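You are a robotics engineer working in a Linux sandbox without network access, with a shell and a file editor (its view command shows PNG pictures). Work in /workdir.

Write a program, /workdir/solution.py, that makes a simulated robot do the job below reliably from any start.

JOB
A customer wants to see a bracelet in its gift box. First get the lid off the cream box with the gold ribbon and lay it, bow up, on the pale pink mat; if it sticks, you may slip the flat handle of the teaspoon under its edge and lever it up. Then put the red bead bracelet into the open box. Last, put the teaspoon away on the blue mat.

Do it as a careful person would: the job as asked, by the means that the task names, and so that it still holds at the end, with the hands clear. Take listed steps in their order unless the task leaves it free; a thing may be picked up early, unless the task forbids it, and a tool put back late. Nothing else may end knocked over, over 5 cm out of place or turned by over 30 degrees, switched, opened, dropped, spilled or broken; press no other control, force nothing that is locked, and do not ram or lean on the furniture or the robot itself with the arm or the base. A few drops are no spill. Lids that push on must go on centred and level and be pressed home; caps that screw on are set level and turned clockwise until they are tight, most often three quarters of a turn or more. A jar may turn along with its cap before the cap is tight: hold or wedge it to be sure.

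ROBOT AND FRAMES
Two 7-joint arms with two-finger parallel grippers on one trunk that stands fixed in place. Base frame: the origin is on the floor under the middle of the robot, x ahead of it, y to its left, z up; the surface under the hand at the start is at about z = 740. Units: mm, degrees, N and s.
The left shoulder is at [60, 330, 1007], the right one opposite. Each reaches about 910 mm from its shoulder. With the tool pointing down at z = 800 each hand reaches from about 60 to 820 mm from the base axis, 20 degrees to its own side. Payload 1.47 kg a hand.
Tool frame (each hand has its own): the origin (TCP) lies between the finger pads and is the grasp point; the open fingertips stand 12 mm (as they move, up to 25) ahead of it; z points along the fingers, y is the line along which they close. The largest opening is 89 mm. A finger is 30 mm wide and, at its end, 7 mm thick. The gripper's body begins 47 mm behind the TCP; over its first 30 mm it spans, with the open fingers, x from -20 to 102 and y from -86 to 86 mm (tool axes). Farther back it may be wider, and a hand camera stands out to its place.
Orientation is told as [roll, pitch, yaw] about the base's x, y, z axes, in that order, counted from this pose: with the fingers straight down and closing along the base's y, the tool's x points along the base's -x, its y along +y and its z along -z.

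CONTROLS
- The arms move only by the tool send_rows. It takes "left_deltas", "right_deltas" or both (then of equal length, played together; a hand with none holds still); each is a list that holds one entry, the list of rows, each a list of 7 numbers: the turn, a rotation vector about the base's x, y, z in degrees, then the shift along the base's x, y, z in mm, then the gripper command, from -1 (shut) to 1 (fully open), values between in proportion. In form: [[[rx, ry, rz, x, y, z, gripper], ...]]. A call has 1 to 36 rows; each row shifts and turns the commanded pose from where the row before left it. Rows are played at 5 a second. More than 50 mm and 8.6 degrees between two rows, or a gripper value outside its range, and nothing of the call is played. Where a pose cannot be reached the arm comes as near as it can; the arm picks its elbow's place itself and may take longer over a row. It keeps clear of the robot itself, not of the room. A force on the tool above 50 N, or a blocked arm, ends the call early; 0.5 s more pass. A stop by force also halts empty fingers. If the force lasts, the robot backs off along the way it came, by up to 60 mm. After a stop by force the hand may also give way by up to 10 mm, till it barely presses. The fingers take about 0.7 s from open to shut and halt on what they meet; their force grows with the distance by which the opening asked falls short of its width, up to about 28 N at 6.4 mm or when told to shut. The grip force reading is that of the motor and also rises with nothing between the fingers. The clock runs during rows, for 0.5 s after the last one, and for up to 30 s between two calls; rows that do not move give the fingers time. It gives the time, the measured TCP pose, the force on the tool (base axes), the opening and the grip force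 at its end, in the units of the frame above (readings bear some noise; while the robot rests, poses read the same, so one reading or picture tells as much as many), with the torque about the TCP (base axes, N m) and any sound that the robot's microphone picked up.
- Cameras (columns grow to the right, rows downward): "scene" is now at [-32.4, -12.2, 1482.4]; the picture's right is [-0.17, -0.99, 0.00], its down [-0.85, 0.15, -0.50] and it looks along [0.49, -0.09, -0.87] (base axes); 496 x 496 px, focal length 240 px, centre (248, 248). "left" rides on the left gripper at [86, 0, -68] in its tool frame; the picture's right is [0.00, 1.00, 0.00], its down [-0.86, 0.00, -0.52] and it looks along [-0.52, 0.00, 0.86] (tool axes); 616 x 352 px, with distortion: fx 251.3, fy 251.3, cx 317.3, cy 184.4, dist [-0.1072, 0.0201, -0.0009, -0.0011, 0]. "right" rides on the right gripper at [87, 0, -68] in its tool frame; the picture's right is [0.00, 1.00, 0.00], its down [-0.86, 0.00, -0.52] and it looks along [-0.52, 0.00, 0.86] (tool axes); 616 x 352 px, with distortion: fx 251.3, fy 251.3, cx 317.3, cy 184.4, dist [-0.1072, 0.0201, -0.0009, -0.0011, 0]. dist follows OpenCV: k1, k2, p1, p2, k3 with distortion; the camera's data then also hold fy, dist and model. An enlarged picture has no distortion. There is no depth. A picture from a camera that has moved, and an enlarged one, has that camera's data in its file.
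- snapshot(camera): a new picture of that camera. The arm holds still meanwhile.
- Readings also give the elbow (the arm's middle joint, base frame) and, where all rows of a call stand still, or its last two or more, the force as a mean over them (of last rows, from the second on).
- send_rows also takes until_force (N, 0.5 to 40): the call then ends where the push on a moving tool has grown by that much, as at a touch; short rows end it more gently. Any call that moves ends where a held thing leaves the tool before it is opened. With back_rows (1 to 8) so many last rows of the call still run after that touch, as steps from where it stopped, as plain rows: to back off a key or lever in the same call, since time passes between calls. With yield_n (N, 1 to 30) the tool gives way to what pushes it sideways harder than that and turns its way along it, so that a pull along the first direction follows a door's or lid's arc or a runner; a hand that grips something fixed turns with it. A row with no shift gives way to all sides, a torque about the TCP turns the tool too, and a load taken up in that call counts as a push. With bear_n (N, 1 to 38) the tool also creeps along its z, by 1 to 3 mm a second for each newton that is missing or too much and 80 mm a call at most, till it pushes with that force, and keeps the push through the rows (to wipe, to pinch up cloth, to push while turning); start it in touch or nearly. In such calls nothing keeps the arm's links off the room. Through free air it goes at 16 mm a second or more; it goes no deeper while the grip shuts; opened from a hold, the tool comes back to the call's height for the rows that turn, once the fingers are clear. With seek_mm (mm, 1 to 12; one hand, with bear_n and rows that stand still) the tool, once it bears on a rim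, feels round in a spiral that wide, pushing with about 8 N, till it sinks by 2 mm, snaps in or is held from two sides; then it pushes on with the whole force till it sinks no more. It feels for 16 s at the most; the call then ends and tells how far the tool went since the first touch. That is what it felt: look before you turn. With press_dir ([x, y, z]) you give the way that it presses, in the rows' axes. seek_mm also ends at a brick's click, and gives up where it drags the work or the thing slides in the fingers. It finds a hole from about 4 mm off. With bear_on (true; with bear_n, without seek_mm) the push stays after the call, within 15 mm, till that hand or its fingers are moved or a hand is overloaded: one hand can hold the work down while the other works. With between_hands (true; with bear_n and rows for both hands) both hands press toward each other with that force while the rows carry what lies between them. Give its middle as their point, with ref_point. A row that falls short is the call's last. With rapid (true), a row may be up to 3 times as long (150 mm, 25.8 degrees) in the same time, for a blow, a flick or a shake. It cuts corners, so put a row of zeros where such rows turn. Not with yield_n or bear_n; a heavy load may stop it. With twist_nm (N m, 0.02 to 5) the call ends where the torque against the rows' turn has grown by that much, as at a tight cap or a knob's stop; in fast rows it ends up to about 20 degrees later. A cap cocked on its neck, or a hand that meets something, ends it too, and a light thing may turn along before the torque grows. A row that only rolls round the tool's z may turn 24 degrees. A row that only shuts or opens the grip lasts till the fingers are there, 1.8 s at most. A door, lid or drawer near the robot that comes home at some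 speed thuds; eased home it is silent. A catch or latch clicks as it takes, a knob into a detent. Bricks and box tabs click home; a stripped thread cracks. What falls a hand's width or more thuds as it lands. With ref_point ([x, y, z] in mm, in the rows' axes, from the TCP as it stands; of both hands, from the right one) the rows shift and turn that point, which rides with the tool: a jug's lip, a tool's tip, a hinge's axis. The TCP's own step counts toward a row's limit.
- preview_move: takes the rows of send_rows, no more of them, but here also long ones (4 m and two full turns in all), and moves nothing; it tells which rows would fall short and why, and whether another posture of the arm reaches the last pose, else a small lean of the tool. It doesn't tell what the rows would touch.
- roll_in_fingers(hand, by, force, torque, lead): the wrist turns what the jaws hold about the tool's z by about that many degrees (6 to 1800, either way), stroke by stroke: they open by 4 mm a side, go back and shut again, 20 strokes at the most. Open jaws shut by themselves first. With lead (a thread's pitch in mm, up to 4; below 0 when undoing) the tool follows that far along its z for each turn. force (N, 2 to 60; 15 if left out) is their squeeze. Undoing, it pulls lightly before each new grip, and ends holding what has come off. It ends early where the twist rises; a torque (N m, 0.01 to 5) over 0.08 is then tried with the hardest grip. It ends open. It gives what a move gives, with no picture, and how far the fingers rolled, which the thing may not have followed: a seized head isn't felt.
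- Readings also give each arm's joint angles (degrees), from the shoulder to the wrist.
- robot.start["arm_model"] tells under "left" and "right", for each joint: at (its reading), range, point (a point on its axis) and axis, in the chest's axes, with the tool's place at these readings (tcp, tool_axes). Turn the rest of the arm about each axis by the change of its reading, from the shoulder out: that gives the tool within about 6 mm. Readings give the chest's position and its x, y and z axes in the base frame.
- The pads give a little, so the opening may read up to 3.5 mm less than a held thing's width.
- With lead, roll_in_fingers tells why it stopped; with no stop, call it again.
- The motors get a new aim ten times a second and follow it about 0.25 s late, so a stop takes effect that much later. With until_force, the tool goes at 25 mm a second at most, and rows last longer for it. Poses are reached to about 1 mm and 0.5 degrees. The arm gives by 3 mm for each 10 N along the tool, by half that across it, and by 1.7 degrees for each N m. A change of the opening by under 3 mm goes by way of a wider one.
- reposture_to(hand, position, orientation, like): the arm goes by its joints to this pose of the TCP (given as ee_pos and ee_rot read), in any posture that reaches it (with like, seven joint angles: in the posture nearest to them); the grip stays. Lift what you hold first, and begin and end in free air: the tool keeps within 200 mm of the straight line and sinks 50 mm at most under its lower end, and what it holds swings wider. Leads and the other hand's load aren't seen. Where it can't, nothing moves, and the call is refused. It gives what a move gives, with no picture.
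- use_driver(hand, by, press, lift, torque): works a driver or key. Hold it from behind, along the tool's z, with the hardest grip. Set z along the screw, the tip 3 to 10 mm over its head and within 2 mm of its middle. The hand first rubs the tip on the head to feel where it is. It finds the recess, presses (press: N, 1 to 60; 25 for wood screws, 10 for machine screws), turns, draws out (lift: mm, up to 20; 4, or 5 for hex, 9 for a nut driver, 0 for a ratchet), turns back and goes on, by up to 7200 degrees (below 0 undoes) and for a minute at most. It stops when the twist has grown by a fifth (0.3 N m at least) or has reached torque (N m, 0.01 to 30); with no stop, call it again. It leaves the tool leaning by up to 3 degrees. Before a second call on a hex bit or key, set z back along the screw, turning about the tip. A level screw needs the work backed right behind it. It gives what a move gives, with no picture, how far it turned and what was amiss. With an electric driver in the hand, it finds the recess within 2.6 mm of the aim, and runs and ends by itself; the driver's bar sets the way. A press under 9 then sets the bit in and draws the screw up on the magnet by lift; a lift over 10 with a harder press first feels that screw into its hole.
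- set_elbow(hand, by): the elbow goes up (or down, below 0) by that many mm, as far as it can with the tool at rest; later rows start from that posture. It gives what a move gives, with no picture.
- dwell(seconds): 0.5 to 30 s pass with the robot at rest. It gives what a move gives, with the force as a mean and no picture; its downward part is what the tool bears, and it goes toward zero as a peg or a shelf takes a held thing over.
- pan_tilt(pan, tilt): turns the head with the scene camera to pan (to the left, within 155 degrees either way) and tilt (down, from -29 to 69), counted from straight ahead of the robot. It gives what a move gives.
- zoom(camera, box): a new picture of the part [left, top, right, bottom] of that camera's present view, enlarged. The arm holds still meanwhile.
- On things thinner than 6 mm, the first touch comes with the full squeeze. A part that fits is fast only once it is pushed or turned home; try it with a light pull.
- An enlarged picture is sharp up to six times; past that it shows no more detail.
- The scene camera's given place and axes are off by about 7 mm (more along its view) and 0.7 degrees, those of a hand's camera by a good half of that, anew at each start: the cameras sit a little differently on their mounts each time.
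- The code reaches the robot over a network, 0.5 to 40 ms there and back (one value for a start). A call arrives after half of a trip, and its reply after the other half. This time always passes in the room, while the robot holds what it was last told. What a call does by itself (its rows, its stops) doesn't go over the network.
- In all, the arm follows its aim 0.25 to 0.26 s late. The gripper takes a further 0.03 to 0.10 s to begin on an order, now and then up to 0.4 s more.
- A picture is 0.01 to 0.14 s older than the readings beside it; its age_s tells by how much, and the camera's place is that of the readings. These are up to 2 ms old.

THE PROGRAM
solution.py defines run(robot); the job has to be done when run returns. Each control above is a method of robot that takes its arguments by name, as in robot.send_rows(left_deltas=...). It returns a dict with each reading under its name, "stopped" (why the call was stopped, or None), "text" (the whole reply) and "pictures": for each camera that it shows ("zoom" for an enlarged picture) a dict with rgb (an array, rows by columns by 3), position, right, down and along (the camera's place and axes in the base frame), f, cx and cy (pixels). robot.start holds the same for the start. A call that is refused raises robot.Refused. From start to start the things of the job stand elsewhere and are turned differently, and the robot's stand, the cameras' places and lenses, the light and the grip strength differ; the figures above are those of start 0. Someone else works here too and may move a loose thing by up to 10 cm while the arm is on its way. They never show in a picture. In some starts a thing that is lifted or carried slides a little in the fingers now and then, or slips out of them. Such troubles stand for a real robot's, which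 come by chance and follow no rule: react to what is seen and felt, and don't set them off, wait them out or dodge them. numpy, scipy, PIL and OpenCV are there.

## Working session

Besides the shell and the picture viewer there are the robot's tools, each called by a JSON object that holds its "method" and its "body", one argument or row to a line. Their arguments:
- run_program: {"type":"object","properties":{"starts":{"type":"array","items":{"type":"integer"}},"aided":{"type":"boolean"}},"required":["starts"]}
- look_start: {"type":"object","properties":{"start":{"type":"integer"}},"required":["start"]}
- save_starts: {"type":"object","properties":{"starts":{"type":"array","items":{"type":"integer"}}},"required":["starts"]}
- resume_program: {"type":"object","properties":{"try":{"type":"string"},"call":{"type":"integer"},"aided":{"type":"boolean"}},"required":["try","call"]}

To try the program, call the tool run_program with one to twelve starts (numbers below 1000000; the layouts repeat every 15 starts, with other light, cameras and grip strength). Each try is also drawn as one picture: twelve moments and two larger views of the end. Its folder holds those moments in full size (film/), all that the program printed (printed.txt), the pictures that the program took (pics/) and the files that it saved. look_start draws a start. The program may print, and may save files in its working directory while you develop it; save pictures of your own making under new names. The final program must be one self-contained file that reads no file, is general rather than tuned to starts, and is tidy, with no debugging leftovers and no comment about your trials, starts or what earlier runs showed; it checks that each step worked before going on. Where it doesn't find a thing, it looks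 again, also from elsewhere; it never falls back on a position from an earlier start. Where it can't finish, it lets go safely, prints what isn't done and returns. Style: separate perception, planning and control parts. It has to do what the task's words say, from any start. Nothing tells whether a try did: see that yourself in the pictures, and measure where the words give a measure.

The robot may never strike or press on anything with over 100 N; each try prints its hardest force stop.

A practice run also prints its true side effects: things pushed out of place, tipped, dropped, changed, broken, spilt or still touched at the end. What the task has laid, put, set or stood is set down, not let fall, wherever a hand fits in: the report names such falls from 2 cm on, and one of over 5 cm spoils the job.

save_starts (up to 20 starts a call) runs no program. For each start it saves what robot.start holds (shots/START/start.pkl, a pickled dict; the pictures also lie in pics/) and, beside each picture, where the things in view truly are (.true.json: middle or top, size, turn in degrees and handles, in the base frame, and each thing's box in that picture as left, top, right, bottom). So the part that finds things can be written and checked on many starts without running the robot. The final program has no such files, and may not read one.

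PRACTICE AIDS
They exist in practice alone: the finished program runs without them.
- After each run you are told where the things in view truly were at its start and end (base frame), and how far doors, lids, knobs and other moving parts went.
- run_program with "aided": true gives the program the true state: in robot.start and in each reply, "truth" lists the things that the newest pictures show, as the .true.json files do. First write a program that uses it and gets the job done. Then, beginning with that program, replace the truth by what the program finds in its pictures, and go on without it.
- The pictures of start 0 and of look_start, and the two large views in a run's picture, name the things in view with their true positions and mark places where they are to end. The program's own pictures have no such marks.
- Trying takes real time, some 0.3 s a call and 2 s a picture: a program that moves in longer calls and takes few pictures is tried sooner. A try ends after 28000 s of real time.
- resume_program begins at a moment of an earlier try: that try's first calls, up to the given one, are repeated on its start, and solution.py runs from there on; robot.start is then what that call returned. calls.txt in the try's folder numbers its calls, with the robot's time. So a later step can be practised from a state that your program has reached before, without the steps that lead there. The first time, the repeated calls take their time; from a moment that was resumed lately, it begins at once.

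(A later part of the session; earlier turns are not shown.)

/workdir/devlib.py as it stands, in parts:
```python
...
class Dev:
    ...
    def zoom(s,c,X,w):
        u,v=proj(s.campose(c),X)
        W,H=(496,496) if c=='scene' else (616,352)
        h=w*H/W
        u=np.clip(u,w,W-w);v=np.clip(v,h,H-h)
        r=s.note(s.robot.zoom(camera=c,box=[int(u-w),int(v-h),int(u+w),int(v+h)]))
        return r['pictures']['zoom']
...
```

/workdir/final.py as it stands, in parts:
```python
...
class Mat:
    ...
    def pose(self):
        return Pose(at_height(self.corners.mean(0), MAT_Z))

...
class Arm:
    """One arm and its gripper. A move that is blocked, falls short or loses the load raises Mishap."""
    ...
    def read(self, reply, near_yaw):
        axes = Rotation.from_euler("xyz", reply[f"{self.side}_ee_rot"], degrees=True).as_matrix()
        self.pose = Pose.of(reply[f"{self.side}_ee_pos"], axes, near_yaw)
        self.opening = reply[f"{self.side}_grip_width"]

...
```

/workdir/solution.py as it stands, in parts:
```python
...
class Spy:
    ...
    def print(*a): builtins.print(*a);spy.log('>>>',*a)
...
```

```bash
BLUE_MAT = Thing("blue mat", partial(find_mat, "blue"), MAT_Z, 320, look_from=460)


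class GiveUp(Exception):
    """A step can't be done."""


class Job:
    def __init__(self, robot):
        self.robot = robot
        self.arms = {side: Arm(robot, side) for side in SHOULDERS}
        self.cameras = Cameras(robot, self.arms)
        self.places = {}                              # where each thing was last known to be
        self.mats = {}
        self.in_hand = None
        self.poor_grasps = 0
        self.twisted = 0.0                            # how far the box has been turned along with its lid

    # Finding things.

    def rest(self, but=None):
        for arm in self.arms.values():
            if arm is not but:
                arm.travel(rest_pose(arm.side))

    def go(self, side, pose):
        arm = self.arms[side]
        self.rest(but=arm)
        arm.travel(pose)
        return arm

    def look_down_on(self, side, place, height, half):
        pose = lookout(side, place, height)
        if not reachable(side, pose, spare=10):
            return None
        arm = self.go(side, pose)
        self.cameras.calibrate(arm)
        return self.cameras.from_hand(arm, place, half)

    def surveys(self, z):
        """Wide views of the desk, each with its centre: first from the head, then from the hands."""
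        for place in HEAD_SURVEYS:
            self.rest()
            yield self.cameras.from_head(at_height(place, z), 360), at_height(place, z)
        for place in HAND_SURVEYS:
            yield self.look_down_on(sides_near(place)[0], at_height(place, z), 460, 320), at_height(place, z)

    def leads(self, thing):
        """Places where the thing may be, each with the arm that is to take a close look."""
        if thing in self.places:
            yield from product([self.places[thing]], sides_near(self.places[thing]))
        for view, centre in self.surveys(thing.z):
            for seen in thing.find(view, centre, 360, close=False) if view else []:
                yield seen.pose.point, sides_near(seen.pose.point)[0]

    def locate(self, thing):
        """The thing as it is seen from close above."""
        for place, side in self.leads(thing):
            for _ in range(3):
                place = at_height(place, thing.z)
                view = self.look_down_on(side, place, thing.look_from, thing.size)
                sightings = thing.find(view, place, 110, close=True) if view else []
                if not sightings:
                    break
                aim, place = place, sightings[0].pose.point
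                if level_distance(aim, place) < 50:
                    self.places[thing] = place
                    return sightings[0]
        raise GiveUp(f"the {thing.name} is nowhere to be seen")

    def locate_mat(self, thing):
        """The mat as it was first seen, before anything was laid on it, unless it has been moved since."""
        mat = self.locate(thing)
        if thing not in self.mats or level_distance(mat.pose.point, self.mats[thing].pose.point) > 20:
            self.mats[thing] = mat
        return self.mats[thing]

    def confirm(self, view, thing, pose):
        """The thing's pose in a view from just above it, provided that it is still about where it was."""
        sightings = thing.find(view, pose.point, 60, close=True)
        if not sightings:
            raise Mishap(f"the {thing.name} is no longer seen where it was")
        self.places[thing] = sightings[0].pose.point
        if level_distance(pose.point, self.places[thing]) > 15:
            raise Mishap(f"the {thing.name} has moved")
        return sightings[0].pose

    # Handling things.

    def pick(self, thing, pose, grasps_for):
        """Close in on the thing, looking again on the way down, and grip it. Returns the arm and the thing's pose."""
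        choices = [(side, grasp) for side in sides_near(pose.point) for grasp in grasps_for(side, pose)]
        if not choices:
            raise GiveUp(f"the {thing.name} is out of reach")
        side, grasp = choices[self.poor_grasps % len(choices)]
        arm = self.go(side, drawn_back(grasp.shifted(85 * UP)))
        arm.asked = thing.opening
        arm.move(grasp.shifted(85 * UP))
        for height in (27, 0):
            pose = self.confirm(self.cameras.from_hand(arm), thing, pose)
            grasp = min(grasps_for(side, pose), key=lambda other: sum(grasp.gap(other)), default=grasp)
            if grasp.gap(arm.pose)[1] > 20:
                raise Mishap(f"the {thing.name} has been turned")
            self.descend(arm, grasp.shifted(height * UP))
        self.in_hand = thing
        try:
            arm.take(thing.widths)
        except Mishap:
            self.poor_grasps += 1
            raise
        return arm, pose

    def descend(self, arm, goal):
        """Bring the open fingers straight down to the pose, or nearly so if they touch down just before it."""
        above = goal.shifted((arm.pose.point[2] - goal.point[2]) * UP)
        if not arm.is_at(above, 1.5, 1.5):
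            arm.move(above, NEAR_SPEED)
        if not arm.feel(goal, force=3.5, speed=20):
            arm.move(goal, NEAR_SPEED)
        elif arm.is_at(goal, 8, 5):
            arm.move(arm.pose.shifted(UP), NEAR_SPEED)
        else:
            self.poor_grasps += 1
            raise Mishap("something is in the hand's way")

    def lift(self, arm, load):
        lifted, *onward = way_clear_of(self.places[BOX], arm.pose, load)
        arm.move(lifted, NEAR_SPEED)
        for pose in onward:
            arm.move(pose, CARRY_SPEED)

    def let_go(self, arm):
        """Open the fingers, once what they hold is set down, and draw the hand back."""
        if arm.loaded:
            arm.lower_to_touch()
        self.open_and_withdraw(arm)

    def open_and_withdraw(self, arm):
        if arm.asked == 0:
            self.places[self.in_hand] = arm.pose.point
            arm.release()
        arm.withdraw()

    def lay_on(self, mat, arm, load, yaws):
        """Carry the load low over the desk till it is just above a free spot of the mat."""
        pose = laying_pose(arm.side, mat, load, yaws)
        if pose is None:
            raise Mishap("no free spot of the mat is within reach")
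        arm.move(load.raised(pose, CARRY_Z), CARRY_SPEED)

    # The three steps.

    def lay_lid(self):
        lid = self.locate(LID).pose
        self.places.setdefault(BOX, lid.point)
        mat = self.locate_mat(PINK_MAT)
        arm, lid = self.pick(LID, lid, partial(lid_grasps, twisted=self.twisted))
        twist, seated = twist_at_bow(lid, arm.pose), is_seated(lid)
        if seated:
            self.places[BOX] = lid.point
            self.twisted += abs(twist)
        load = Load(arm.pose.relative(replace(lid, yaw=lid.yaw + twist)), LID.base)
        grasp = arm.pose
        self.lift(arm, load)
        view = self.cameras.from_hand(arm)
        if seated and view.mean(1 - view.pale, lid.place(square(60) - 20 * UP)) > 0.7:
            arm.move(grasp.shifted((arm.pose.point[2] - grasp.point[2]) * UP), CARRY_SPEED)
            raise Mishap("the box came up with its lid")
        yaws = azimuth(arm.side, mat.pose.point) + 180 + np.array([0, -10, 10, -20, 20])
        load = self.lid_in_hand(view, arm, load)
        arm.move(load.raised(load.level_hand(arm.pose.yaw).shifted(0) if False else arm.pose, CARRY_Z), NEAR_SPEED)
        self.lay_on(mat, arm, load, yaws)
        self.lay_on(mat, arm, self.lid_in_hand(self.cameras.from_hand(arm), arm, load), yaws)
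        self.let_go(arm)
        lid = self.locate(LID).pose
        if not lies_on(self.locate_mat(PINK_MAT), lid, LID.base):
            raise Mishap("the lid doesn't lie wholly and flat on the mat")

    @staticmethod
    def lid_in_hand(view, arm, load):
        seen = fit_lid(view, [arm.pose.carrying(load.inner)], tilted=True)
        return replace(load, inner=arm.pose.relative(seen.pose)) if seen.score > 0.6 else load

    def box_bracelet(self):
        box, ring = self.locate(BOX).pose, self.locate(RING).pose
        if lies_in(box, ring):
            return
        arm, ring = self.pick(RING, ring, ring_grasps)
        load = Load(arm.pose.relative(ring), RING.base)
        self.lift(arm, load)
        staging = staging_point(box.point, BOX_BERTH + 40)
        arm.move(load.over(arm.pose, staging, CARRY_Z), CARRY_SPEED)
        waiting = load.over(boxing_pose(arm.side, box, load), staging, CARRY_Z)
        arm.move(load.over(replace(arm.pose, yaw=waiting.yaw), staging, CARRY_Z), CARRY_SPEED)
        try:
            self.lower_into_box(arm, load, box)
        except Mishap:
            if arm.loaded:
                arm.move(load.raised(arm.pose, OVER_RIM_Z), NEAR_SPEED)
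                arm.move(load.raised(waiting, OVER_RIM_Z), CARRY_SPEED)
            raise
        self.open_and_withdraw(arm)
        if not lies_in(self.locate(BOX).pose, self.locate(RING).pose):
            raise Mishap("the bracelet doesn't lie in the box")

    def lower_into_box(self, arm, load, box):
        """Bring the bracelet over the box, let its low side touch the floor and swing the rest of it down."""
        for distance in (BOX_BERTH - 30, 0):
            arm.move(boxing_pose(arm.side, box, load).shifted(staging_point(box.point, distance) - box.point),
                     CARRY_SPEED)
            view = self.cameras.from_hand(arm)
            seen = fit_ring(view, arm.pose.carrying(load.inner))
            if seen.score < 0.3:
                raise Mishap("the bracelet isn't seen in the fingers")
            load = replace(load, inner=arm.pose.relative(seen.pose))
            box = self.confirm(view, BOX, box)
        arm.move(boxing_pose(arm.side, box, load), NEAR_SPEED)
        arm.feel(load.raised(arm.pose, DESK_Z - 15), force=3, speed=20)
        if load.underside(arm.pose) > DESK_Z + 20:
            raise Mishap("the bracelet caught on the box's rim")
        arm.feel(arm.pose.shifted(-18 * UP), force=10)

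    def put_spoon_away(self):
        mat = self.locate_mat(BLUE_MAT)
        arm, spoon = self.pick(SPOON, self.locate(SPOON).pose, spoon_grasps)
        load = Load(arm.pose.relative(spoon), SPOON.base)
        self.lift(arm, load)
        self.lay_on(mat, arm, load, arm.pose.yaw + np.array(sorted(range(-90, 91, 15), key=abs)))
        self.let_go(arm)
        spoon = self.locate(SPOON).pose
        if not lies_on(self.locate_mat(BLUE_MAT), spoon, SPOON.base):
            raise Mishap("the spoon doesn't lie wholly on the mat")

    def carry_out(self, step):
        """Try a step till it has worked, each time from empty hands."""
        self.poor_grasps = 0
        for left in reversed(range(TRIES)):
            try:
                for arm in self.arms.values():
                    self.let_go(arm)
                return step()
            except (Mishap, self.robot.Refused) as mishap:
                if not left:
                    raise GiveUp(mishap) from mishap
                print(f"Trying again: {mishap}.")

    def clear_hands(self):
        for arm in self.arms.values():
            self.let_go(arm)
        self.rest()


def run(robot):
    job = Job(robot)
    steps = [("lay the lid on the pink mat", job.lay_lid),
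             ("put the bracelet into the box", job.box_bracelet),
             ("put the spoon on the blue mat", job.put_spoon_away),
             ("take the hands away", job.rest)]
    for done, (_, step) in enumerate(steps):
        try:
            job.carry_out(step)
        except GiveUp as reason:
            print(f"Not done: {'; '.join(words for words, _ in steps[done:3] or steps[3:])} ({reason}).")
            try:
                job.carry_out(job.rest)
            except GiveUp as reason:
                print(f"The hands are not clear ({reason}).")
            return
    print("The lid is on the pink mat, the bracelet in the box and the spoon on the blue mat.")
EOF
sed -i 's/load.raised(load.level_hand(arm.pose.yaw).shifted(0) if False else arm.pose, CARRY_Z)/load.raised(arm.pose, CARRY_Z)/' src/e_job.py
cat > src/z_dev.py <<'EOF'


# ---- dev wrapper
import pickle, os, time, builtins, traceback, inspect
np.set_printoptions(precision=1,suppress=True,linewidth=200)
_run=run
class Spy:
    def __init__(s,robot):
        s.r=robot;s.Refused=robot.Refused;s.start=dict(robot.start);s.last=robot.start;s.truth={};s.n=0;s.calls=0
        if not s.start.get('pictures') or len(s.start['pictures'])<3:
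            s.start['pictures']={c:robot.snapshot(camera=c)['pictures'][c] for c in('scene','left','right')}
        s.id='%x_%s'%(int(abs(sum(robot.start['left_ee_pos'])*10+s.start['pictures']['scene']['position'][0]*1e4+s.start['pictures']['scene']['rgb'].sum())),os.urandom(2).hex())
        s.f=open(f'/workdir/data/{s.id}.log','w');s.note(robot.start);s.job=None
    def log(s,*a): builtins.print(*a,file=s.f,flush=True)
    def note(s,r):
        for t in r.get('truth') or []:
            o=s.truth.get(t['name'])
            if o and 'stopper' not in t['name'] and not t['name'].endswith('bead') and (np.linalg.norm(np.subtract(o['centre'],t['centre']))>3 or abs(wrap((o.get('yaw') or 0)-(t.get('yaw') or 0)))>3):
                s.log('    true',t['name'],t['centre'],t.get('yaw'),'tilt',t.get('tilt'))
            s.truth[t['name']]=t
    def where(s):
        return '.'.join(f.function for f in inspect.stack(0)[2:12][::-1] if f.function in set(dir(Job))|set(dir(Arm))|{'calibrate'} and f.function not in('carry_out','send','glide'))
    def __getattr__(s,k):
        def call(**kw):
            w=s.where()
            try:r=getattr(s.r,k)(**kw)
            except s.Refused as e:s.log('REFUSED',w,k,str(e)[:200]);raise
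            s.calls+=1
            if k in('snapshot','zoom'):
                c=kw['camera'];s.n+=1;s.note(r);p=r['pictures']['zoom' if k=='zoom' else c]
                s.log(s.calls,'PIC',s.n,c,k,w)
                if not w.endswith('calibrate'):
                    pickle.dump(dict(pic=p,cam=c,tag=w,truth=r.get('truth'),all=dict(s.truth),errors=s.job and s.job.cameras.mount_errors,reading={h:{a:b for a,b in s.last.items() if a.startswith(h)} for h in('left','right')}),open(f'/workdir/data/{s.id}_{s.n:02d}_{w.replace(".","-")}.pkl','wb'))
            else:
                s.last=r;h=kw.get('hand') or ('left' if 'left_deltas' in kw else 'right')
                extra=[l[:110] for l in r['text'].split('\n') if not l.startswith(('t:','left_','right_','chest','head','left joints','right joints'))]
                s.log(s.calls,w,h[0],'t%.0f'%r['t'],r[h+'_ee_pos'],np.round(r[h+'_ee_rot']).astype(int).tolist(),'F%.0f'%np.linalg.norm(r[h+'_force']),'w',r[h+'_grip_width'],np.round(r[h+'_joint angles']).astype(int).tolist(),*extra)
            return r
        return call
def run(robot):
    spy=Spy(robot);t0=time.time()
    global print
    def print(*a): builtins.print(*a);spy.log('>>>',*a)
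    N={'lid':'box lid','bracelet':'red stock bracelet','spoon':'bead spoon','open box':'gift box','pink mat':'pink bead mat','blue mat':'blue bead mat'}
    DZ={'lid':3,'open box':21,'bracelet':1.5,'spoon':1,'pink mat':2,'blue mat':2}
    def show(name,ss):
        t=spy.truth.get(N[name])
        spy.log('    see',name,*[f"{x.pose.point} y{x.pose.yaw:.0f} t{x.pose.tilt:.0f} s{getattr(x,'score',0):.2f} err{x.pose.point-t['centre']-DZ[name]*UP if t else ''}" for x in ss[:3]])
    for th in(LID,RING,SPOON,BOX,PINK_MAT,BLUE_MAT):
        def wrapped(*a,_f=th.find,_n=th.name,**k):
            ss=_f(*a,**k);show(_n,ss);return ss
        object.__setattr__(th,'find',wrapped)
    for fn,name in(('fit_lid','lid'),('fit_ring','bracelet')):
        def wrapped(*a,_f=globals()[fn],_n=name,**k):
            x=_f(*a,**k)
            if inspect.stack(0)[1].function in dir(Job):show(_n,[x])
            return x
        globals()[fn]=wrapped
    init=Job.__init__
    def init2(self,r): init(self,r);spy.job=self
    Job.__init__=init2
    if 'hack' in globals():hack(spy)
    try:_run(spy)
    except Exception:
        spy.log(traceback.format_exc());raise
    spy.log('mount',spy.job.cameras.mount_errors,'real s',round(time.time()-t0))
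    builtins.print('id',spy.id)
EOF
cat > mk.sh <<'EOF'
#!/bin/bash
cd /workdir
cat src/a_head.py src/b_see.py src/c_plan.py src/d_ctl.py src/e_job.py > final.py
if [ "$1" = dev ]; then cat final.py src/z_dev.py $2 > solution.py; else cp final.py solution.py; fi
python -c "import ast;ast.parse(open('solution.py').read());exec(open('solution.py').read())"; awk 'length>120{print FILENAME": "FNR}' final.py; wc -l final.py
EOF
chmod +x mk.sh; ./mk.sh dev; cat ids.py; cat last.sh; python -m pyflakes final.py 2>&1 | head
```

```text
1155 final.py
import glob,cv2,os,sys
def ids():
    out={}
    for r in sorted(glob.glob('runs/0[1-9][4-9]*')+glob.glob('runs/0[2-9]*')):
        out[r]=r
    return out
#!/bin/bash
# usage: last.sh n cols width  -> prints printed.txt of last n runs, montage of zooms
cd /workdir
R=$(ls -d runs/*|tail -$1)
for P in $R; do echo "=== $P"; cut -c1-${4:-150} $P/printed.txt; done
F=""; for P in $R; do F="$F $(ls $P/pics/*zoom.png 2>/dev/null)"; done
python3 mont.py pics/m.png $2 $3 $F
python3.13: No module named pyflakes
```

{"method": "run_program", "body": {
  "starts": [120],
  "aided": true
}}

```text
start 120: the program ran to its end; ended at 164 s after 115 calls; force stops 0; side effects: red stock bracelet was let fall 2 cm into its place; picture: runs/016_start120/film.png
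truly, at the start (base frame, mm): box lid middle [690.0, 50.0, 782.0], turned 90.0 degrees; pink bead mat middle [488.0, -348.0, 742.0], turned 89.0 degrees; red stock bracelet middle [612.0, 294.0, 744.0], turned 85.0 degrees; gift box middle [690.0, 50.0, 761.0], turned 90.0 degrees; bead spoon middle [363.0, 256.0, 747.0], turned 24.0 degrees; blue bead mat middle [458.0, 18.0, 742.0], turned 89.0 degrees; spring bead stopper middle [496.0, -77.0, 749.0], turned 45.0 degrees; measuring jug middle [560.0, 490.0, 812.0], turned 30.0 degrees; purple bracelet middle [730.0, 245.0, 852.0], turned 90.0 degrees; teal jar cap middle [700.0, 400.0, 809.0], turned 90.0 degrees; short ruler middle [400.0, -335.0, 745.0], turned 88.0 degrees; spring bead stopper middle [537.0, -24.0, 749.0], turned 80.0 degrees; long ruler middle [420.0, 18.0, 745.0], turned 95.0 degrees; teal bead jar middle [700.0, 400.0, 776.0], turned 90.0 degrees; coral jar cap middle [715.0, 475.0, 809.0], turned 90.0 degrees; bracelet arm middle [730.0, 220.0, 810.0], turned 90.0 degrees
truly, at the end (base frame, mm): box lid middle [530.0, -331.0, 770.0], turned 105.0 degrees; pink bead mat middle [488.0, -348.0, 742.0], turned 89.0 degrees; red stock bracelet middle [699.0, 47.0, 748.0], turned 170.0 degrees; gift box middle [690.0, 51.0, 761.0], turned 90.0 degrees; bead spoon middle [513.0, 65.0, 751.0], turned 69.0 degrees; blue bead mat middle [458.0, 18.0, 742.0], turned 89.0 degrees; short ruler middle [400.0, -335.0, 745.0], turned 88.0 degrees
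truly, parts that move: far bead box lid turns from 0 (shut) to 115 (open) degrees: -0 at the start, -0 to -0 on the way, -0 at the end; cleaner lid turns from 0 (shut) to 100 (open) degrees: -0 at the start, -0 to -0 on the way, -0 at the end
Trying again: it slipped out of the fingers.
The lid is on the pink mat, the bracelet in the box and the spoon on the blue mat.
id 4c2172d_a79a
```

```bash
cd /workdir; cut -c1-215 data/4c2172d_a79a.log
```

```text
1 let_go.open_and_withdraw.withdraw.grip l t1 [495.2, 316.2, 1037.4] [0, 0, 0] F1 w 88.7 [74, -21, -62, 114, -19, 77, -162]
2 let_go.open_and_withdraw.withdraw.grip r t2 [430.4, -169.8, 1015.1] [0, 0, 0] F1 w 88.8 [83, -24, -51, 123, -19, 74, -140]
3 lay_lid.locate.leads.surveys.rest.travel l t5 [319.8, 329.8, 1177.1] [0, 0, -180] F1 w 88.7 [0, -37, 0, 114, 0, 102, 0]
4 lay_lid.locate.leads.surveys.rest.travel r t9 [320.3, -329.8, 1176.8] [0, 0, 180] F1 w 88.8 [0, -37, 0, 114, 0, 103, 0]
5 PIC 1 scene zoom lay_lid.locate.leads.surveys
    see lid [696.9  52.7 780. ] y-1 t0 s0.84 err[ 6.9  2.7 -5. ]
6 lay_lid.locate.look_down_on.go.travel l t11 [628.6, 82.0, 1017.2] [0, 31, 157] F1 w 88.7 [19, 8, 5, 111, -1, 30, 1]
7 PIC 2 left snapshot lay_lid.locate.look_down_on.calibrate
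8 PIC 3 left zoom lay_lid.locate.look_down_on
    see lid [691.4  51.1 782.8] y-0 t0 s0.83 err[ 1.4  1.1 -2.2]
9 lay_lid.locate_mat.locate.leads.surveys.rest.travel l t14 [320.0, 330.0, 1177.3] [0, 0, 180] F1 w 88.7 [0, -37, 0, 114, 0, 102, 0]
10 PIC 4 scene zoom lay_lid.locate_mat.locate.leads.surveys
    see pink mat
11 PIC 5 scene zoom lay_lid.locate_mat.locate.leads.surveys
    see pink mat [ 485.8 -344.5  744. ] y0 t0 s0.00 err[-2.2  3.5  0. ] [1037.9 -619.4  744. ] y0 t0 s0.00 err[ 549.9 -271.4    0. ]
12 lay_lid.locate_mat.locate.look_down_on.go.travel r t15 [528.1, -346.1, 1120.4] [0, 11, 178] F1 w 88.8 [-1, -10, -1, 106, 0, 74, 0]
13 PIC 6 right snapshot lay_lid.locate_mat.locate.look_down_on.calibrate
14 PIC 7 right zoom lay_lid.locate_mat.locate.look_down_on
    see pink mat [ 496.9 -344.2  744. ] y0 t0 s0.00 err[8.9 3.8 0. ]
15 lay_lid.pick.go.rest.travel r t17 [320.2, -329.9, 1177.4] [0, 0, -180] F1 w 88.8 [0, -37, 0, 114, 0, 103, 0]
16 lay_lid.pick.go.travel l t19 [686.3, 92.2, 980.0] [0, 25, 98] F1 w 88.7 [13, 33, 1, 74, 25, 66, -78]
17 lay_lid.pick.move l t20 [689.8, 56.3, 900.1] [0, 25, 97] F1 w 47.7 [15, 39, 3, 78, 26, 55, -79]
18 lay_lid.pick.move l t21 [692.0, 54.9, 898.4] [0, 25, 98] F1 w 47.7 [15, 39, 3, 78, 26, 54, -78]
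19 PIC 8 left snapshot lay_lid.pick
    see lid [691.4  49.3 783.3] y-1 t0 s0.90 err[ 1.4 -0.7 -1.7]
20 lay_lid.pick.descend.move l t22 [690.8, 54.1, 898.6] [0, 24, 98] F0 w 47.7 [16, 40, 3, 77, 25, 56, -78]
21 lay_lid.pick.descend.feel l t25 [690.4, 54.0, 841.5] [0, 25, 97] F1 w 47.7 [15, 43, 4, 80, 26, 48, -81]
22 lay_lid.pick.descend.move l t26 [691.3, 53.6, 842.8] [0, 25, 97] F1 w 47.7 [15, 43, 4, 80, 26, 49, -81]
23 PIC 9 left snapshot lay_lid.pick
    see lid [690.8  49.9 783.4] y-0 t0 s0.93 err[ 0.8 -0.1 -1.6]
24 lay_lid.pick.descend.feel l t28 [689.1, 53.8, 813.2] [0, 25, 97] F1 w 47.7 [14, 46, 5, 81, 27, 46, -83]
25 lay_lid.pick.descend.move l t29 [690.4, 53.6, 815.0] [0, 25, 98] F1 w 47.7 [15, 46, 5, 80, 27, 46, -82]
26 lay_lid.pick.take.grip l t30 [689.9, 53.6, 815.3] [0, 25, 98] F0 w 25.6 [14, 46, 5, 81, 27, 46, -82]
27 lay_lid.pick.take.grip l t31 [689.9, 53.7, 815.2] [0, 25, 98] F1 w 18.2 [14, 46, 5, 81, 27, 46, -82]
28 lay_lid.lift.move l t33 [689.9, 54.2, 855.6] [0, 25, 98] F1 w 18.2 [14, 42, 5, 80, 26, 50, -80]
29 lay_lid.lift.move l t35 [540.3, 42.9, 856.3] [0, 25, 98] F1 w 18.2 [18, 18, 8, 118, 34, 35, -83]
    true box lid [540.0, 40.0, 823.0] 90.0 tilt 0
30 PIC 10 left snapshot lay_lid
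    see lid [541.   38.9 824.5] y-0 t0 s0.87 err[ 1.  -1.1 -1.5]
31 lay_lid.move l t37 [541.1, 42.5, 827.4] [0, 25, 98] F1 w 18.2 [18, 22, 9, 118, 36, 31, -86]
32 lay_lid.move l t38 [540.2, 43.8, 829.4] [0, 25, 98] F1 w 18.2 [18, 21, 9, 119, 36, 31, -86]
33 lay_lid.lay_on.move l t43 [527.5, -327.0, 829.7] [0, 25, 113] F1 w 18.2 [56, 66, -5, 45, 15, 45, -21]
    true box lid [529.0, -330.0, 796.0] 105.0 tilt 0
34 PIC 11 left snapshot lay_lid
    see lid [ 529.3 -330.5  797.4] y15 t0 s0.80 err[ 0.3 -0.5 -1.6]
35 lay_lid.lay_on.move l t44 [527.6, -326.9, 829.9] [0, 25, 113] F0 w 18.2 [56, 66, -5, 45, 15, 45, -21]
36 lay_lid.let_go.lower_to_touch.feel l t46 [528.2, -327.7, 803.2] [0, 25, 113] F0 w 18.2 [55, 69, -5, 44, 15, 43, -21] stopped in row 11 (left hand): the force on the tool changed by as much as was asked; the comma
37 lay_lid.let_go.open_and_withdraw.release.grip l t48 [528.3, -326.8, 803.5] [0, 25, 113] F1 w 27.8 [55, 69, -5, 45, 15, 43, -21]
38 lay_lid.let_go.open_and_withdraw.withdraw.move l t50 [496.3, -249.7, 980.4] [0, 25, 113] F1 w 27.8 [55, 34, -5, 76, 13, 47, -23]
39 lay_lid.let_go.open_and_withdraw.withdraw.grip l t51 [496.0, -250.6, 980.0] [0, 25, 113] F1 w 88.8 [55, 35, -5, 75, 13, 47, -23]
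40 lay_lid.locate.look_down_on.go.rest.travel l t53 [319.8, 329.9, 1177.0] [0, 0, -180] F1 w 88.8 [0, -37, 0, 114, 0, 102, 0]
41 lay_lid.locate.look_down_on.go.travel r t55 [523.2, -328.0, 1031.5] [0, 15, -180] F1 w 88.8 [0, -14, 0, 126, 0, 54, 0]
    true box lid [530.0, -331.0, 770.0] 105.0 tilt 0
42 PIC 12 right snapshot lay_lid.locate.look_down_on.calibrate
43 PIC 13 right zoom lay_lid.locate.look_down_on
    see lid [ 531.5 -330.8  768.8] y15 t0 s0.85 err[ 1.5  0.2 -4.2]
44 lay_lid.locate_mat.locate.look_down_on.go.travel r t56 [531.9, -346.1, 1119.1] [0, 12, 178] F1 w 88.8 [-1, -11, -1, 107, 0, 71, 0]
45 PIC 14 right snapshot lay_lid.locate_mat.locate.look_down_on.calibrate
46 PIC 15 right zoom lay_lid.locate_mat.locate.look_down_on
    see pink mat [ 493.  -346.6  744. ] y0 t0 s0.00 err[5.  1.4 0. ]
47 box_bracelet.locate.look_down_on.go.rest.travel r t58 [319.2, -330.0, 1177.3] [0, 0, 180] F1 w 88.8 [0, -37, 0, 114, 0, 102, 0]
48 box_bracelet.locate.look_down_on.go.travel l t60 [622.1, 80.1, 1018.6] [0, 31, 156] F0 w 88.8 [18, 7, 6, 112, -1, 30, 1]
49 PIC 16 left snapshot box_bracelet.locate.look_down_on.calibrate
50 PIC 17 left zoom box_bracelet.locate.look_down_on
    see open box [692.   51.2 781.2] y-0 t0 s0.94 err[ 2.   0.2 -0.8]
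51 box_bracelet.locate.leads.surveys.rest.travel l t62 [319.8, 330.4, 1176.8] [0, 0, -180] F0 w 88.8 [0, -37, 0, 114, 0, 102, 0]
52 PIC 18 scene zoom box_bracelet.locate.leads.surveys
    see bracelet [612.9 296.4 747.5] y0 t0 s0.62 err[0.9 2.4 2. ]
53 box_bracelet.locate.look_down_on.go.travel l t64 [574.0, 299.0, 991.6] [0, 22, 177] F1 w 88.8 [2, -7, 2, 128, 0, 36, 0]
54 PIC 19 left snapshot box_bracelet.locate.look_down_on.calibrate
55 PIC 20 left zoom box_bracelet.locate.look_down_on
    see bracelet [611.6 294.7 742.1] y0 t0 s0.54 err[-0.4  0.7 -3.4] [612.  294.5 736.7] y0 t0 s0.54 err[ 0.   0.5 -8.8]
56 box_bracelet.pick.go.travel l t68 [597.1, 268.6, 979.5] [0, 0, -29] F1 w 88.8 [16, 13, -11, 98, 3, 68, 156]
57 box_bracelet.pick.move l t70 [597.0, 268.5, 852.2] [0, 0, -29] F1 w 31.7 [16, 21, -10, 109, 5, 50, 154]
58 PIC 21 left snapshot box_bracelet.pick
    see bracelet [613.1 293.3 743.8] y0 t0 s0.61 err[ 1.1 -0.7 -1.7]
59 box_bracelet.pick.descend.move l t71 [600.0, 266.4, 852.6] [0, 0, -29] F2 w 31.7 [16, 22, -10, 109, 5, 50, 155]
60 box_bracelet.pick.descend.move l t72 [597.8, 266.9, 851.1] [0, 0, -29] F1 w 31.7 [16, 22, -10, 109, 5, 50, 155]
61 box_bracelet.pick.descend.feel l t75 [598.2, 266.4, 794.9] [0, 0, -28] F1 w 31.7 [16, 27, -10, 111, 6, 42, 154]
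62 box_bracelet.pick.descend.move l t76 [599.9, 266.7, 793.3] [0, 0, -29] F2 w 31.7 [16, 28, -10, 111, 6, 42, 153]
63 PIC 22 left snapshot box_bracelet.pick
    see bracelet [614.3 292.8 741.4] y0 t1 s0.60 err[ 2.3 -1.2 -4.1] [614.1 292.9 741.7] y0 t1 s0.60 err[ 2.1 -1.1 -3.8]
64 box_bracelet.pick.descend.feel l t78 [598.9, 265.0, 766.2] [0, 0, -29] F0 w 31.7 [16, 31, -9, 111, 7, 39, 153]
65 box_bracelet.pick.descend.move l t79 [600.2, 267.1, 767.6] [0, 0, -29] F1 w 31.7 [15, 31, -9, 111, 7, 39, 153]
66 box_bracelet.pick.take.grip l t80 [600.1, 267.0, 767.5] [0, 0, -29] F0 w 21.1 [15, 31, -9, 111, 7, 39, 153]
67 box_bracelet.pick.take.grip l t81 [600.1, 267.1, 767.5] [0, 0, -29] F0 w 14.4 [15, 31, -9, 111, 7, 39, 153]
68 box_bracelet.lift.move l t82 [600.6, 267.5, 799.9] [0, 0, -29] F1 w 14.4 [16, 27, -10, 110, 7, 43, 153]
69 box_bracelet.move l t86 [487.6, 10.8, 800.4] [0, 0, -29] F1 w 14.4 [62, 28, -27, 113, 18, 43, 176]
70 box_bracelet.move l t93 [509.4, 18.8, 799.4] [0, 0, -161] F1 w 14.4 [38, 27, -3, 110, 2, 43, 52]
71 box_bracelet.move l t99 [528.4, 25.4, 801.2] [0, 0, 66] F1 w 14.4 [13, 31, 22, 107, -15, 45, -71]
72 box_bracelet.lower_into_box.move l t101 [584.1, 38.1, 854.6] [-30, 0, 66] F1 w 14.4 [17, 20, 10, 123, -32, 8, -58]
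    true red stock bracelet [571.0, 44.0, 820.0] 177.0 tilt 30
73 PIC 23 left snapshot box_bracelet.lower_into_box
    see bracelet [573.6  47.3 814.9] y-265 t30 s0.60 err[ 2.6  3.3 -6.6]
    see open box [692.4  51.3 781.4] y1 t0 s0.66 err[ 2.4  0.3 -0.6]
74 box_bracelet.lower_into_box.move l t104 [702.7, 41.8, 857.8] [-30, 0, 66] F0 w 14.4 [9, 37, 17, 97, -26, 19, -72]
    true red stock bracelet [690.0, 48.0, 823.0] 177.0 tilt 30
75 PIC 24 left snapshot box_bracelet.lower_into_box
    see bracelet [692.4  52.6 817.1] y-265 t32 s0.62 err[ 2.4  4.6 -7.4]
    see open box [693.5  52.5 779.2] y-1 t0 s0.88 err[ 3.5  1.5 -2.8]
76 box_bracelet.lower_into_box.move l t104 [704.2, 41.7, 858.9] [-30, 0, 66] F1 w 14.4 [8, 38, 17, 96, -25, 19, -72]
77 box_bracelet.lower_into_box.feel l t108 [704.1, 41.1, 797.9] [-30, 0, 66] F1 w 14.4 [12, 44, 13, 96, -28, 12, -69] stopped in row 18 (left hand): the force on the tool changed by as much as was asked; the command
78 box_bracelet.lower_into_box.feel l t110 [704.6, 41.7, 784.0] [-30, 0, 66] F1 w 0.2 [12, 46, 12, 95, -29, 11, -69] stopped in row 6 (left hand): the held thing left the tool; the commanded pose is now the measured
>>> Trying again: it slipped out of the fingers.
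79 let_go.open_and_withdraw.release.grip l t111 [704.6, 41.8, 783.9] [-30, 0, 66] F1 w 9.8 [12, 46, 12, 96, -29, 11, -69]
80 let_go.open_and_withdraw.withdraw.move l t113 [600.6, 88.8, 979.4] [-30, 0, 66] F0 w 9.8 [-7, 6, 32, 120, -7, 24, -85]
81 let_go.open_and_withdraw.withdraw.grip l t115 [600.6, 88.8, 979.3] [-30, 0, 66] F0 w 88.9 [-7, 6, 32, 120, -7, 24, -85]
82 box_bracelet.locate.look_down_on.go.travel l t117 [625.7, 82.1, 1020.1] [0, 31, 156] F1 w 88.9 [23, 7, 1, 112, 0, 30, 0]
    true red stock bracelet [699.0, 47.0, 748.0] 170.0 tilt 0
83 PIC 25 left zoom box_bracelet.locate.look_down_on
    see open box [692.1  51.7 780.1] y-0 t0 s0.93 err[ 2.1  0.7 -1.9]
84 box_bracelet.locate.look_down_on.go.travel l t119 [636.5, 71.4, 984.9] [0, 31, 156] F1 w 88.9 [-12, 15, 38, 111, -19, 27, 13]
85 PIC 26 left zoom box_bracelet.locate.look_down_on
    see bracelet [700.5  48.6 743.3] y0 t0 s0.49 err[ 1.5  1.6 -6.2] [700.6  48.6 742.9] y0 t0 s0.49 err[ 1.6  1.6 -6.6]
86 put_spoon_away.locate_mat.locate.leads.surveys.rest.travel l t121 [319.9, 330.3, 1178.0] [0, 0, -180] F1 w 88.9 [0, -37, 0, 114, 0, 102, 0]
87 PIC 27 scene zoom put_spoon_away.locate_mat.locate.leads.surveys
    see blue mat [457.6  21.8 744. ] y0 t0 s0.00 err[-0.4  3.8  0. ]
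88 put_spoon_away.locate_mat.locate.look_down_on.go.travel l t123 [454.9, 25.7, 1112.9] [0, 18, 142] F0 w 88.9 [36, -10, 2, 110, 0, 62, 0]
89 PIC 28 left zoom put_spoon_away.locate_mat.locate.look_down_on
    see blue mat [460.4  19.6 744. ] y0 t0 s0.00 err[2.4 1.6 0. ]
90 put_spoon_away.locate.leads.surveys.rest.travel l t125 [320.2, 331.4, 1177.9] [0, 0, 180] F1 w 88.9 [0, -37, 0, 114, 0, 102, 0]
91 PIC 29 scene zoom put_spoon_away.locate.leads.surveys
    see spoon [364.2 260.3 748. ] y25 t0 s0.91 err[1.2 4.3 0. ] [ 788.1 -268.9  748. ] y179 t0 s0.51 err[ 425.1 -524.9    0. ] [ 406.  -188.8  748. ] y352 t0 s0.50 err[  43.  -444.8    0. ]
92 put_spoon_away.locate.look_down_on.go.travel l t130 [428.6, 246.3, 1018.5] [0, 1, 167] F1 w 88.9 [12, -20, 0, 129, 0, 70, 0]
93 PIC 30 left zoom put_spoon_away.locate.look_down_on
    see spoon [363.9 257.3 748. ] y25 t0 s0.86 err[0.9 1.3 0. ]
94 put_spoon_away.pick.go.travel l t133 [356.6, 254.4, 979.3] [0, 0, -155] F1 w 88.9 [-24, -40, 32, 144, 20, 72, 20]
95 put_spoon_away.pick.move l t134 [357.2, 253.9, 851.0] [0, 0, -155] F0 w 31.7 [-24, -27, 40, 158, 24, 46, 22]
96 PIC 31 left snapshot put_spoon_away.pick
    see spoon [363.3 255.6 748. ] y24 t0 s0.85 err[ 0.3 -0.4  0. ]
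97 put_spoon_away.pick.descend.move l t136 [355.6, 252.2, 851.4] [0, 0, -156] F1 w 31.7 [-23, -27, 40, 158, 24, 46, 20]
98 put_spoon_away.pick.descend.feel l t139 [354.5, 252.3, 793.1] [0, 0, -157] F1 w 31.7 [-27, -14, 46, 162, 20, 30, 24]
99 put_spoon_away.pick.descend.move l t140 [355.9, 253.3, 794.4] [0, 0, -156] F1 w 31.7 [-27, -14, 46, 161, 20, 30, 24]
100 PIC 32 left snapshot put_spoon_away.pick
    see spoon [363.5 255.3 748. ] y24 t0 s0.82 err[ 0.5 -0.7  0. ]
101 put_spoon_away.pick.descend.feel l t142 [356.4, 251.4, 766.3] [0, 0, -156] F1 w 31.7 [-32, -6, 50, 162, 11, 22, 31]
102 put_spoon_away.pick.descend.move l t143 [356.5, 251.6, 766.4] [0, 0, -156] F1 w 31.7 [-32, -6, 50, 162, 11, 22, 31]
103 put_spoon_away.pick.take.grip l t144 [356.5, 251.7, 766.4] [0, 0, -156] F1 w 17.4 [-32, -6, 49, 162, 12, 22, 30]
104 put_spoon_away.pick.take.grip l t145 [356.4, 251.7, 766.4] [0, 0, -156] F0 w 7.3 [-32, -6, 49, 162, 12, 22, 30]
105 put_spoon_away.lift.move l t147 [356.4, 252.3, 794.7] [0, 0, -156] F1 w 7.3 [-29, -15, 48, 161, 22, 31, 22]
106 put_spoon_away.lay_on.move l t150 [510.7, 58.5, 794.4] [0, 0, -111] F0 w 7.3 [-7, 31, 40, 114, -29, 45, 120]
107 put_spoon_away.let_go.lower_to_touch.feel l t153 [510.5, 57.5, 770.3] [0, 0, -111] F1 w 7.3 [-5, 34, 38, 114, -31, 42, 121] stopped in row 11 (left hand): the force on the tool changed by as much as was asked; t
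108 put_spoon_away.let_go.open_and_withdraw.release.grip l t154 [511.5, 57.4, 770.0] [0, 0, -111] F1 w 16.8 [-5, 34, 38, 114, -31, 42, 121]
109 put_spoon_away.let_go.open_and_withdraw.withdraw.move l t156 [511.6, 59.2, 978.9] [0, 0, -111] F0 w 16.8 [-13, 15, 49, 102, -12, 68, 108]
110 put_spoon_away.let_go.open_and_withdraw.withdraw.grip l t157 [511.7, 59.1, 979.2] [0, 0, -111] F1 w 88.6 [-13, 15, 49, 102, -12, 68, 108]
111 put_spoon_away.locate.look_down_on.go.travel l t160 [486.2, 72.6, 994.4] [0, 20, 149] F1 w 88.6 [28, -9, 3, 129, 1, 40, 0]
    true bead spoon [513.0, 65.0, 751.0] 69.0 tilt 5
112 PIC 33 left zoom put_spoon_away.locate.look_down_on
    see spoon [514.2  65.6 748. ] y69 t0 s0.92 err[ 1.2  0.6 -4. ]
113 put_spoon_away.locate_mat.locate.look_down_on.go.travel l t162 [455.1, 23.6, 1113.0] [0, 18, 142] F0 w 88.6 [36, -10, 2, 110, 0, 62, 0]
114 PIC 34 left zoom put_spoon_away.locate_mat.locate.look_down_on
    see blue mat [460.8  19.5 744. ] y0 t0 s0.00 err[2.8 1.5 0. ]
115 rest.travel l t164 [319.4, 329.0, 1177.2] [0, 0, 180] F1 w 88.6 [0, -37, 0, 114, 0, 103, 0]
>>> The lid is on the pink mat, the bracelet in the box and the spoon on the blue mat.
mount {'left': [array([-1.9,  1.2,  1.9]), array([-1.3,  1.5,  2.1]), array([-1.4,  0.7,  2.1])], 'right': [array([ 6.6,  3.1, -5.8])]} real s 278
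```

View /workdir/runs/016_start120/film.png

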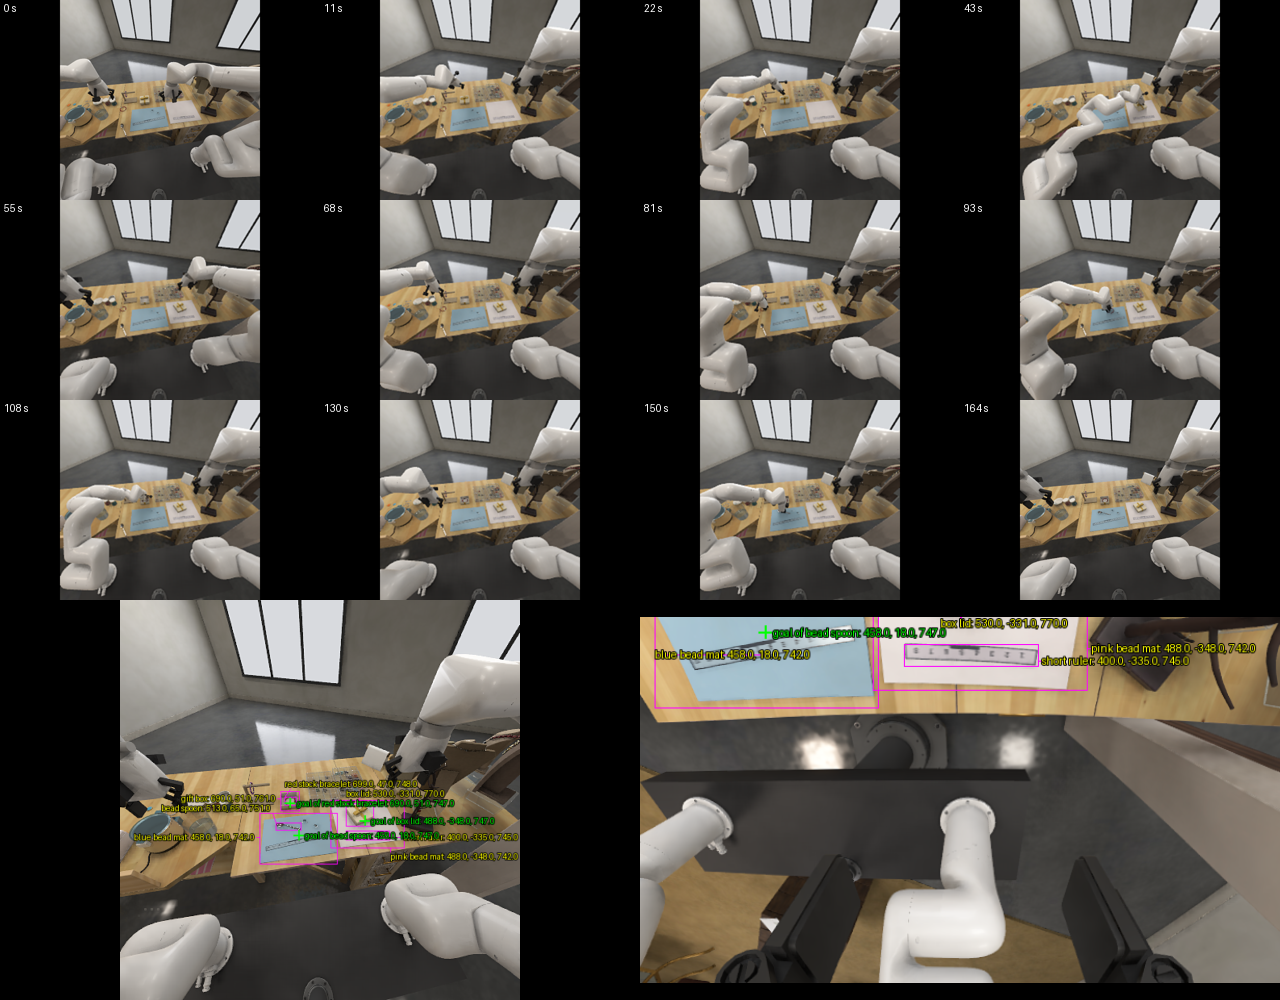

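```bash
cd /workdir; cat > x1.py <<'EOF'
def run(robot):
    np.set_printoptions(precision=1,suppress=True)
    a=Arm(robot,'left');a.asked=0
    def T(tag):
        r=robot.zoom(camera='left',box=[168,100,468,272]);t=[t for t in r['truth'] if t['name']=='red stock bracelet']
        print(tag,a.pose.point,a.opening,t and (t[0]['centre'],t[0]['tilt']))
    T('start')
    a.read(robot.dwell(seconds=4),66);T('dwell')
    for i in range(6):
        r=robot.send_rows(left_deltas=[[[0,0,0,0,0,-3,-1]]]);a.read(r,66);T('%s %s'%(r['left_force'],r['stopped']))
EOF
cat final.py x1.py > solution.py
```

```text
(no output)
```

{"method": "resume_program", "body": {
  "try": "016_start120",
  "call": 77,
  "aided": true
}}

```text
start 120: the program ran to its end; ended at 119 s after 15 calls; force stops 0; side effects: none; picture: runs/017_start120/film.png
truly, at the start (base frame, mm): box lid middle [690.0, 50.0, 782.0], turned 90.0 degrees; pink bead mat middle [488.0, -348.0, 742.0], turned 89.0 degrees; red stock bracelet middle [612.0, 294.0, 744.0], turned 85.0 degrees; gift box middle [690.0, 50.0, 761.0], turned 90.0 degrees; bead spoon middle [363.0, 256.0, 747.0], turned 24.0 degrees; blue bead mat middle [458.0, 18.0, 742.0], turned 89.0 degrees; spring bead stopper middle [496.0, -77.0, 749.0], turned 45.0 degrees; measuring jug middle [560.0, 490.0, 812.0], turned 30.0 degrees; purple bracelet middle [730.0, 245.0, 852.0], turned 90.0 degrees; teal jar cap middle [700.0, 400.0, 809.0], turned 90.0 degrees; short ruler middle [400.0, -335.0, 745.0], turned 88.0 degrees; spring bead stopper middle [537.0, -24.0, 749.0], turned 80.0 degrees; long ruler middle [420.0, 18.0, 745.0], turned 95.0 degrees; teal bead jar middle [700.0, 400.0, 776.0], turned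 90.0 degrees; coral jar cap middle [715.0, 475.0, 809.0], turned 90.0 degrees; bracelet arm middle [730.0, 220.0, 810.0], turned 90.0 degrees
truly, at the end (base frame, mm): box lid middle [530.0, -330.0, 770.0], turned 105.0 degrees; pink bead mat middle [488.0, -348.0, 742.0], turned 89.0 degrees; red stock bracelet middle [700.0, 43.0, 748.0], turned 164.0 degrees; gift box middle [690.0, 50.0, 761.0], turned 90.0 degrees; bead spoon middle [363.0, 256.0, 747.0], turned 24.0 degrees; blue bead mat middle [458.0, 18.0, 742.0], turned 89.0 degrees; spring bead stopper middle [537.0, -24.0, 749.0], turned 80.0 degrees; bracelet arm middle [730.0, 220.0, 810.0], turned 90.0 degrees; far bead box lid middle [779.0, -160.0, 778.0], turned to -0.0 degrees (shut 0.0, open 115.0); far bead box middle [779.0, -159.0, 758.0], turned 90.0 degrees; purple bracelet middle [730.0, 245.0, 852.0], turned 90.0 degrees; spring bead stopper middle [496.0, -77.0, 749.0], turned 45.0 degrees; long ruler middle [420.0, 18.0, 745.0], turned 95.0 degrees; teal bead jar middle [700.0, 400.0, 776.0], turned 90.0 degrees; teal jar cap middle [700.0, 400.0, 809.0], turned 90.0 degrees; near bead box lid middle [807.0, -348.0, 778.0], turned to -0.0 degrees (shut 0.0, open 115.0)
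truly, parts that move: far bead box lid turns from 0 (shut) to 115 (open) degrees: -0 at the start, -0 to -0 on the way, -0 at the end; near bead box lid turns from 0 (shut) to 115 (open) degrees: -0 at the start, -0 to -0 on the way, -0 at the end; rear top drawer slides from 0 (shut) to 305 (open) mm: 0 at the start, 0 to 0 on the way, 0 at the end; cleaner lid turns from 0 (shut) to 100 (open) degrees: -0 at the start, -0 to -0 on the way, -0 at the end
start [704.4  41.  797.5] 14.3 ([692.0, 47.0, 764.0], 28)
dwell [704.2  41.5 797.6] 14.3 ([691.0, 47.0, 764.0], 28)
[0.5, 0.3, 2.9] None [704.6  41.2 796.1] 14.3 ([692.0, 47.0, 763.0], 27)
[1.1, -0.6, 1.4] None [703.7  41.5 791.6] 14.3 ([690.0, 48.0, 760.0], 22)
[-0.2, 1.0, 0.0] None [704.6  41.3 787.9] 0.0 ([700.0, 43.0, 748.0], 0)
[0.1, -0.2, 0.6] stopped in row 1 (left hand): the held thing left the tool; the commanded pose is now the measured one [704.5  41.2 787.9] 0.0 ([700.0, 43.0, 748.0], 0)
[0.2, 0.5, -0.3] None [704.5  40.9 784.5] 0.0 ([700.0, 43.0, 748.0], 0)
[1.1, 0.5, 0.3] None [704.5  41.1 781.6] 0.0 ([700.0, 43.0, 748.0], 0)
```

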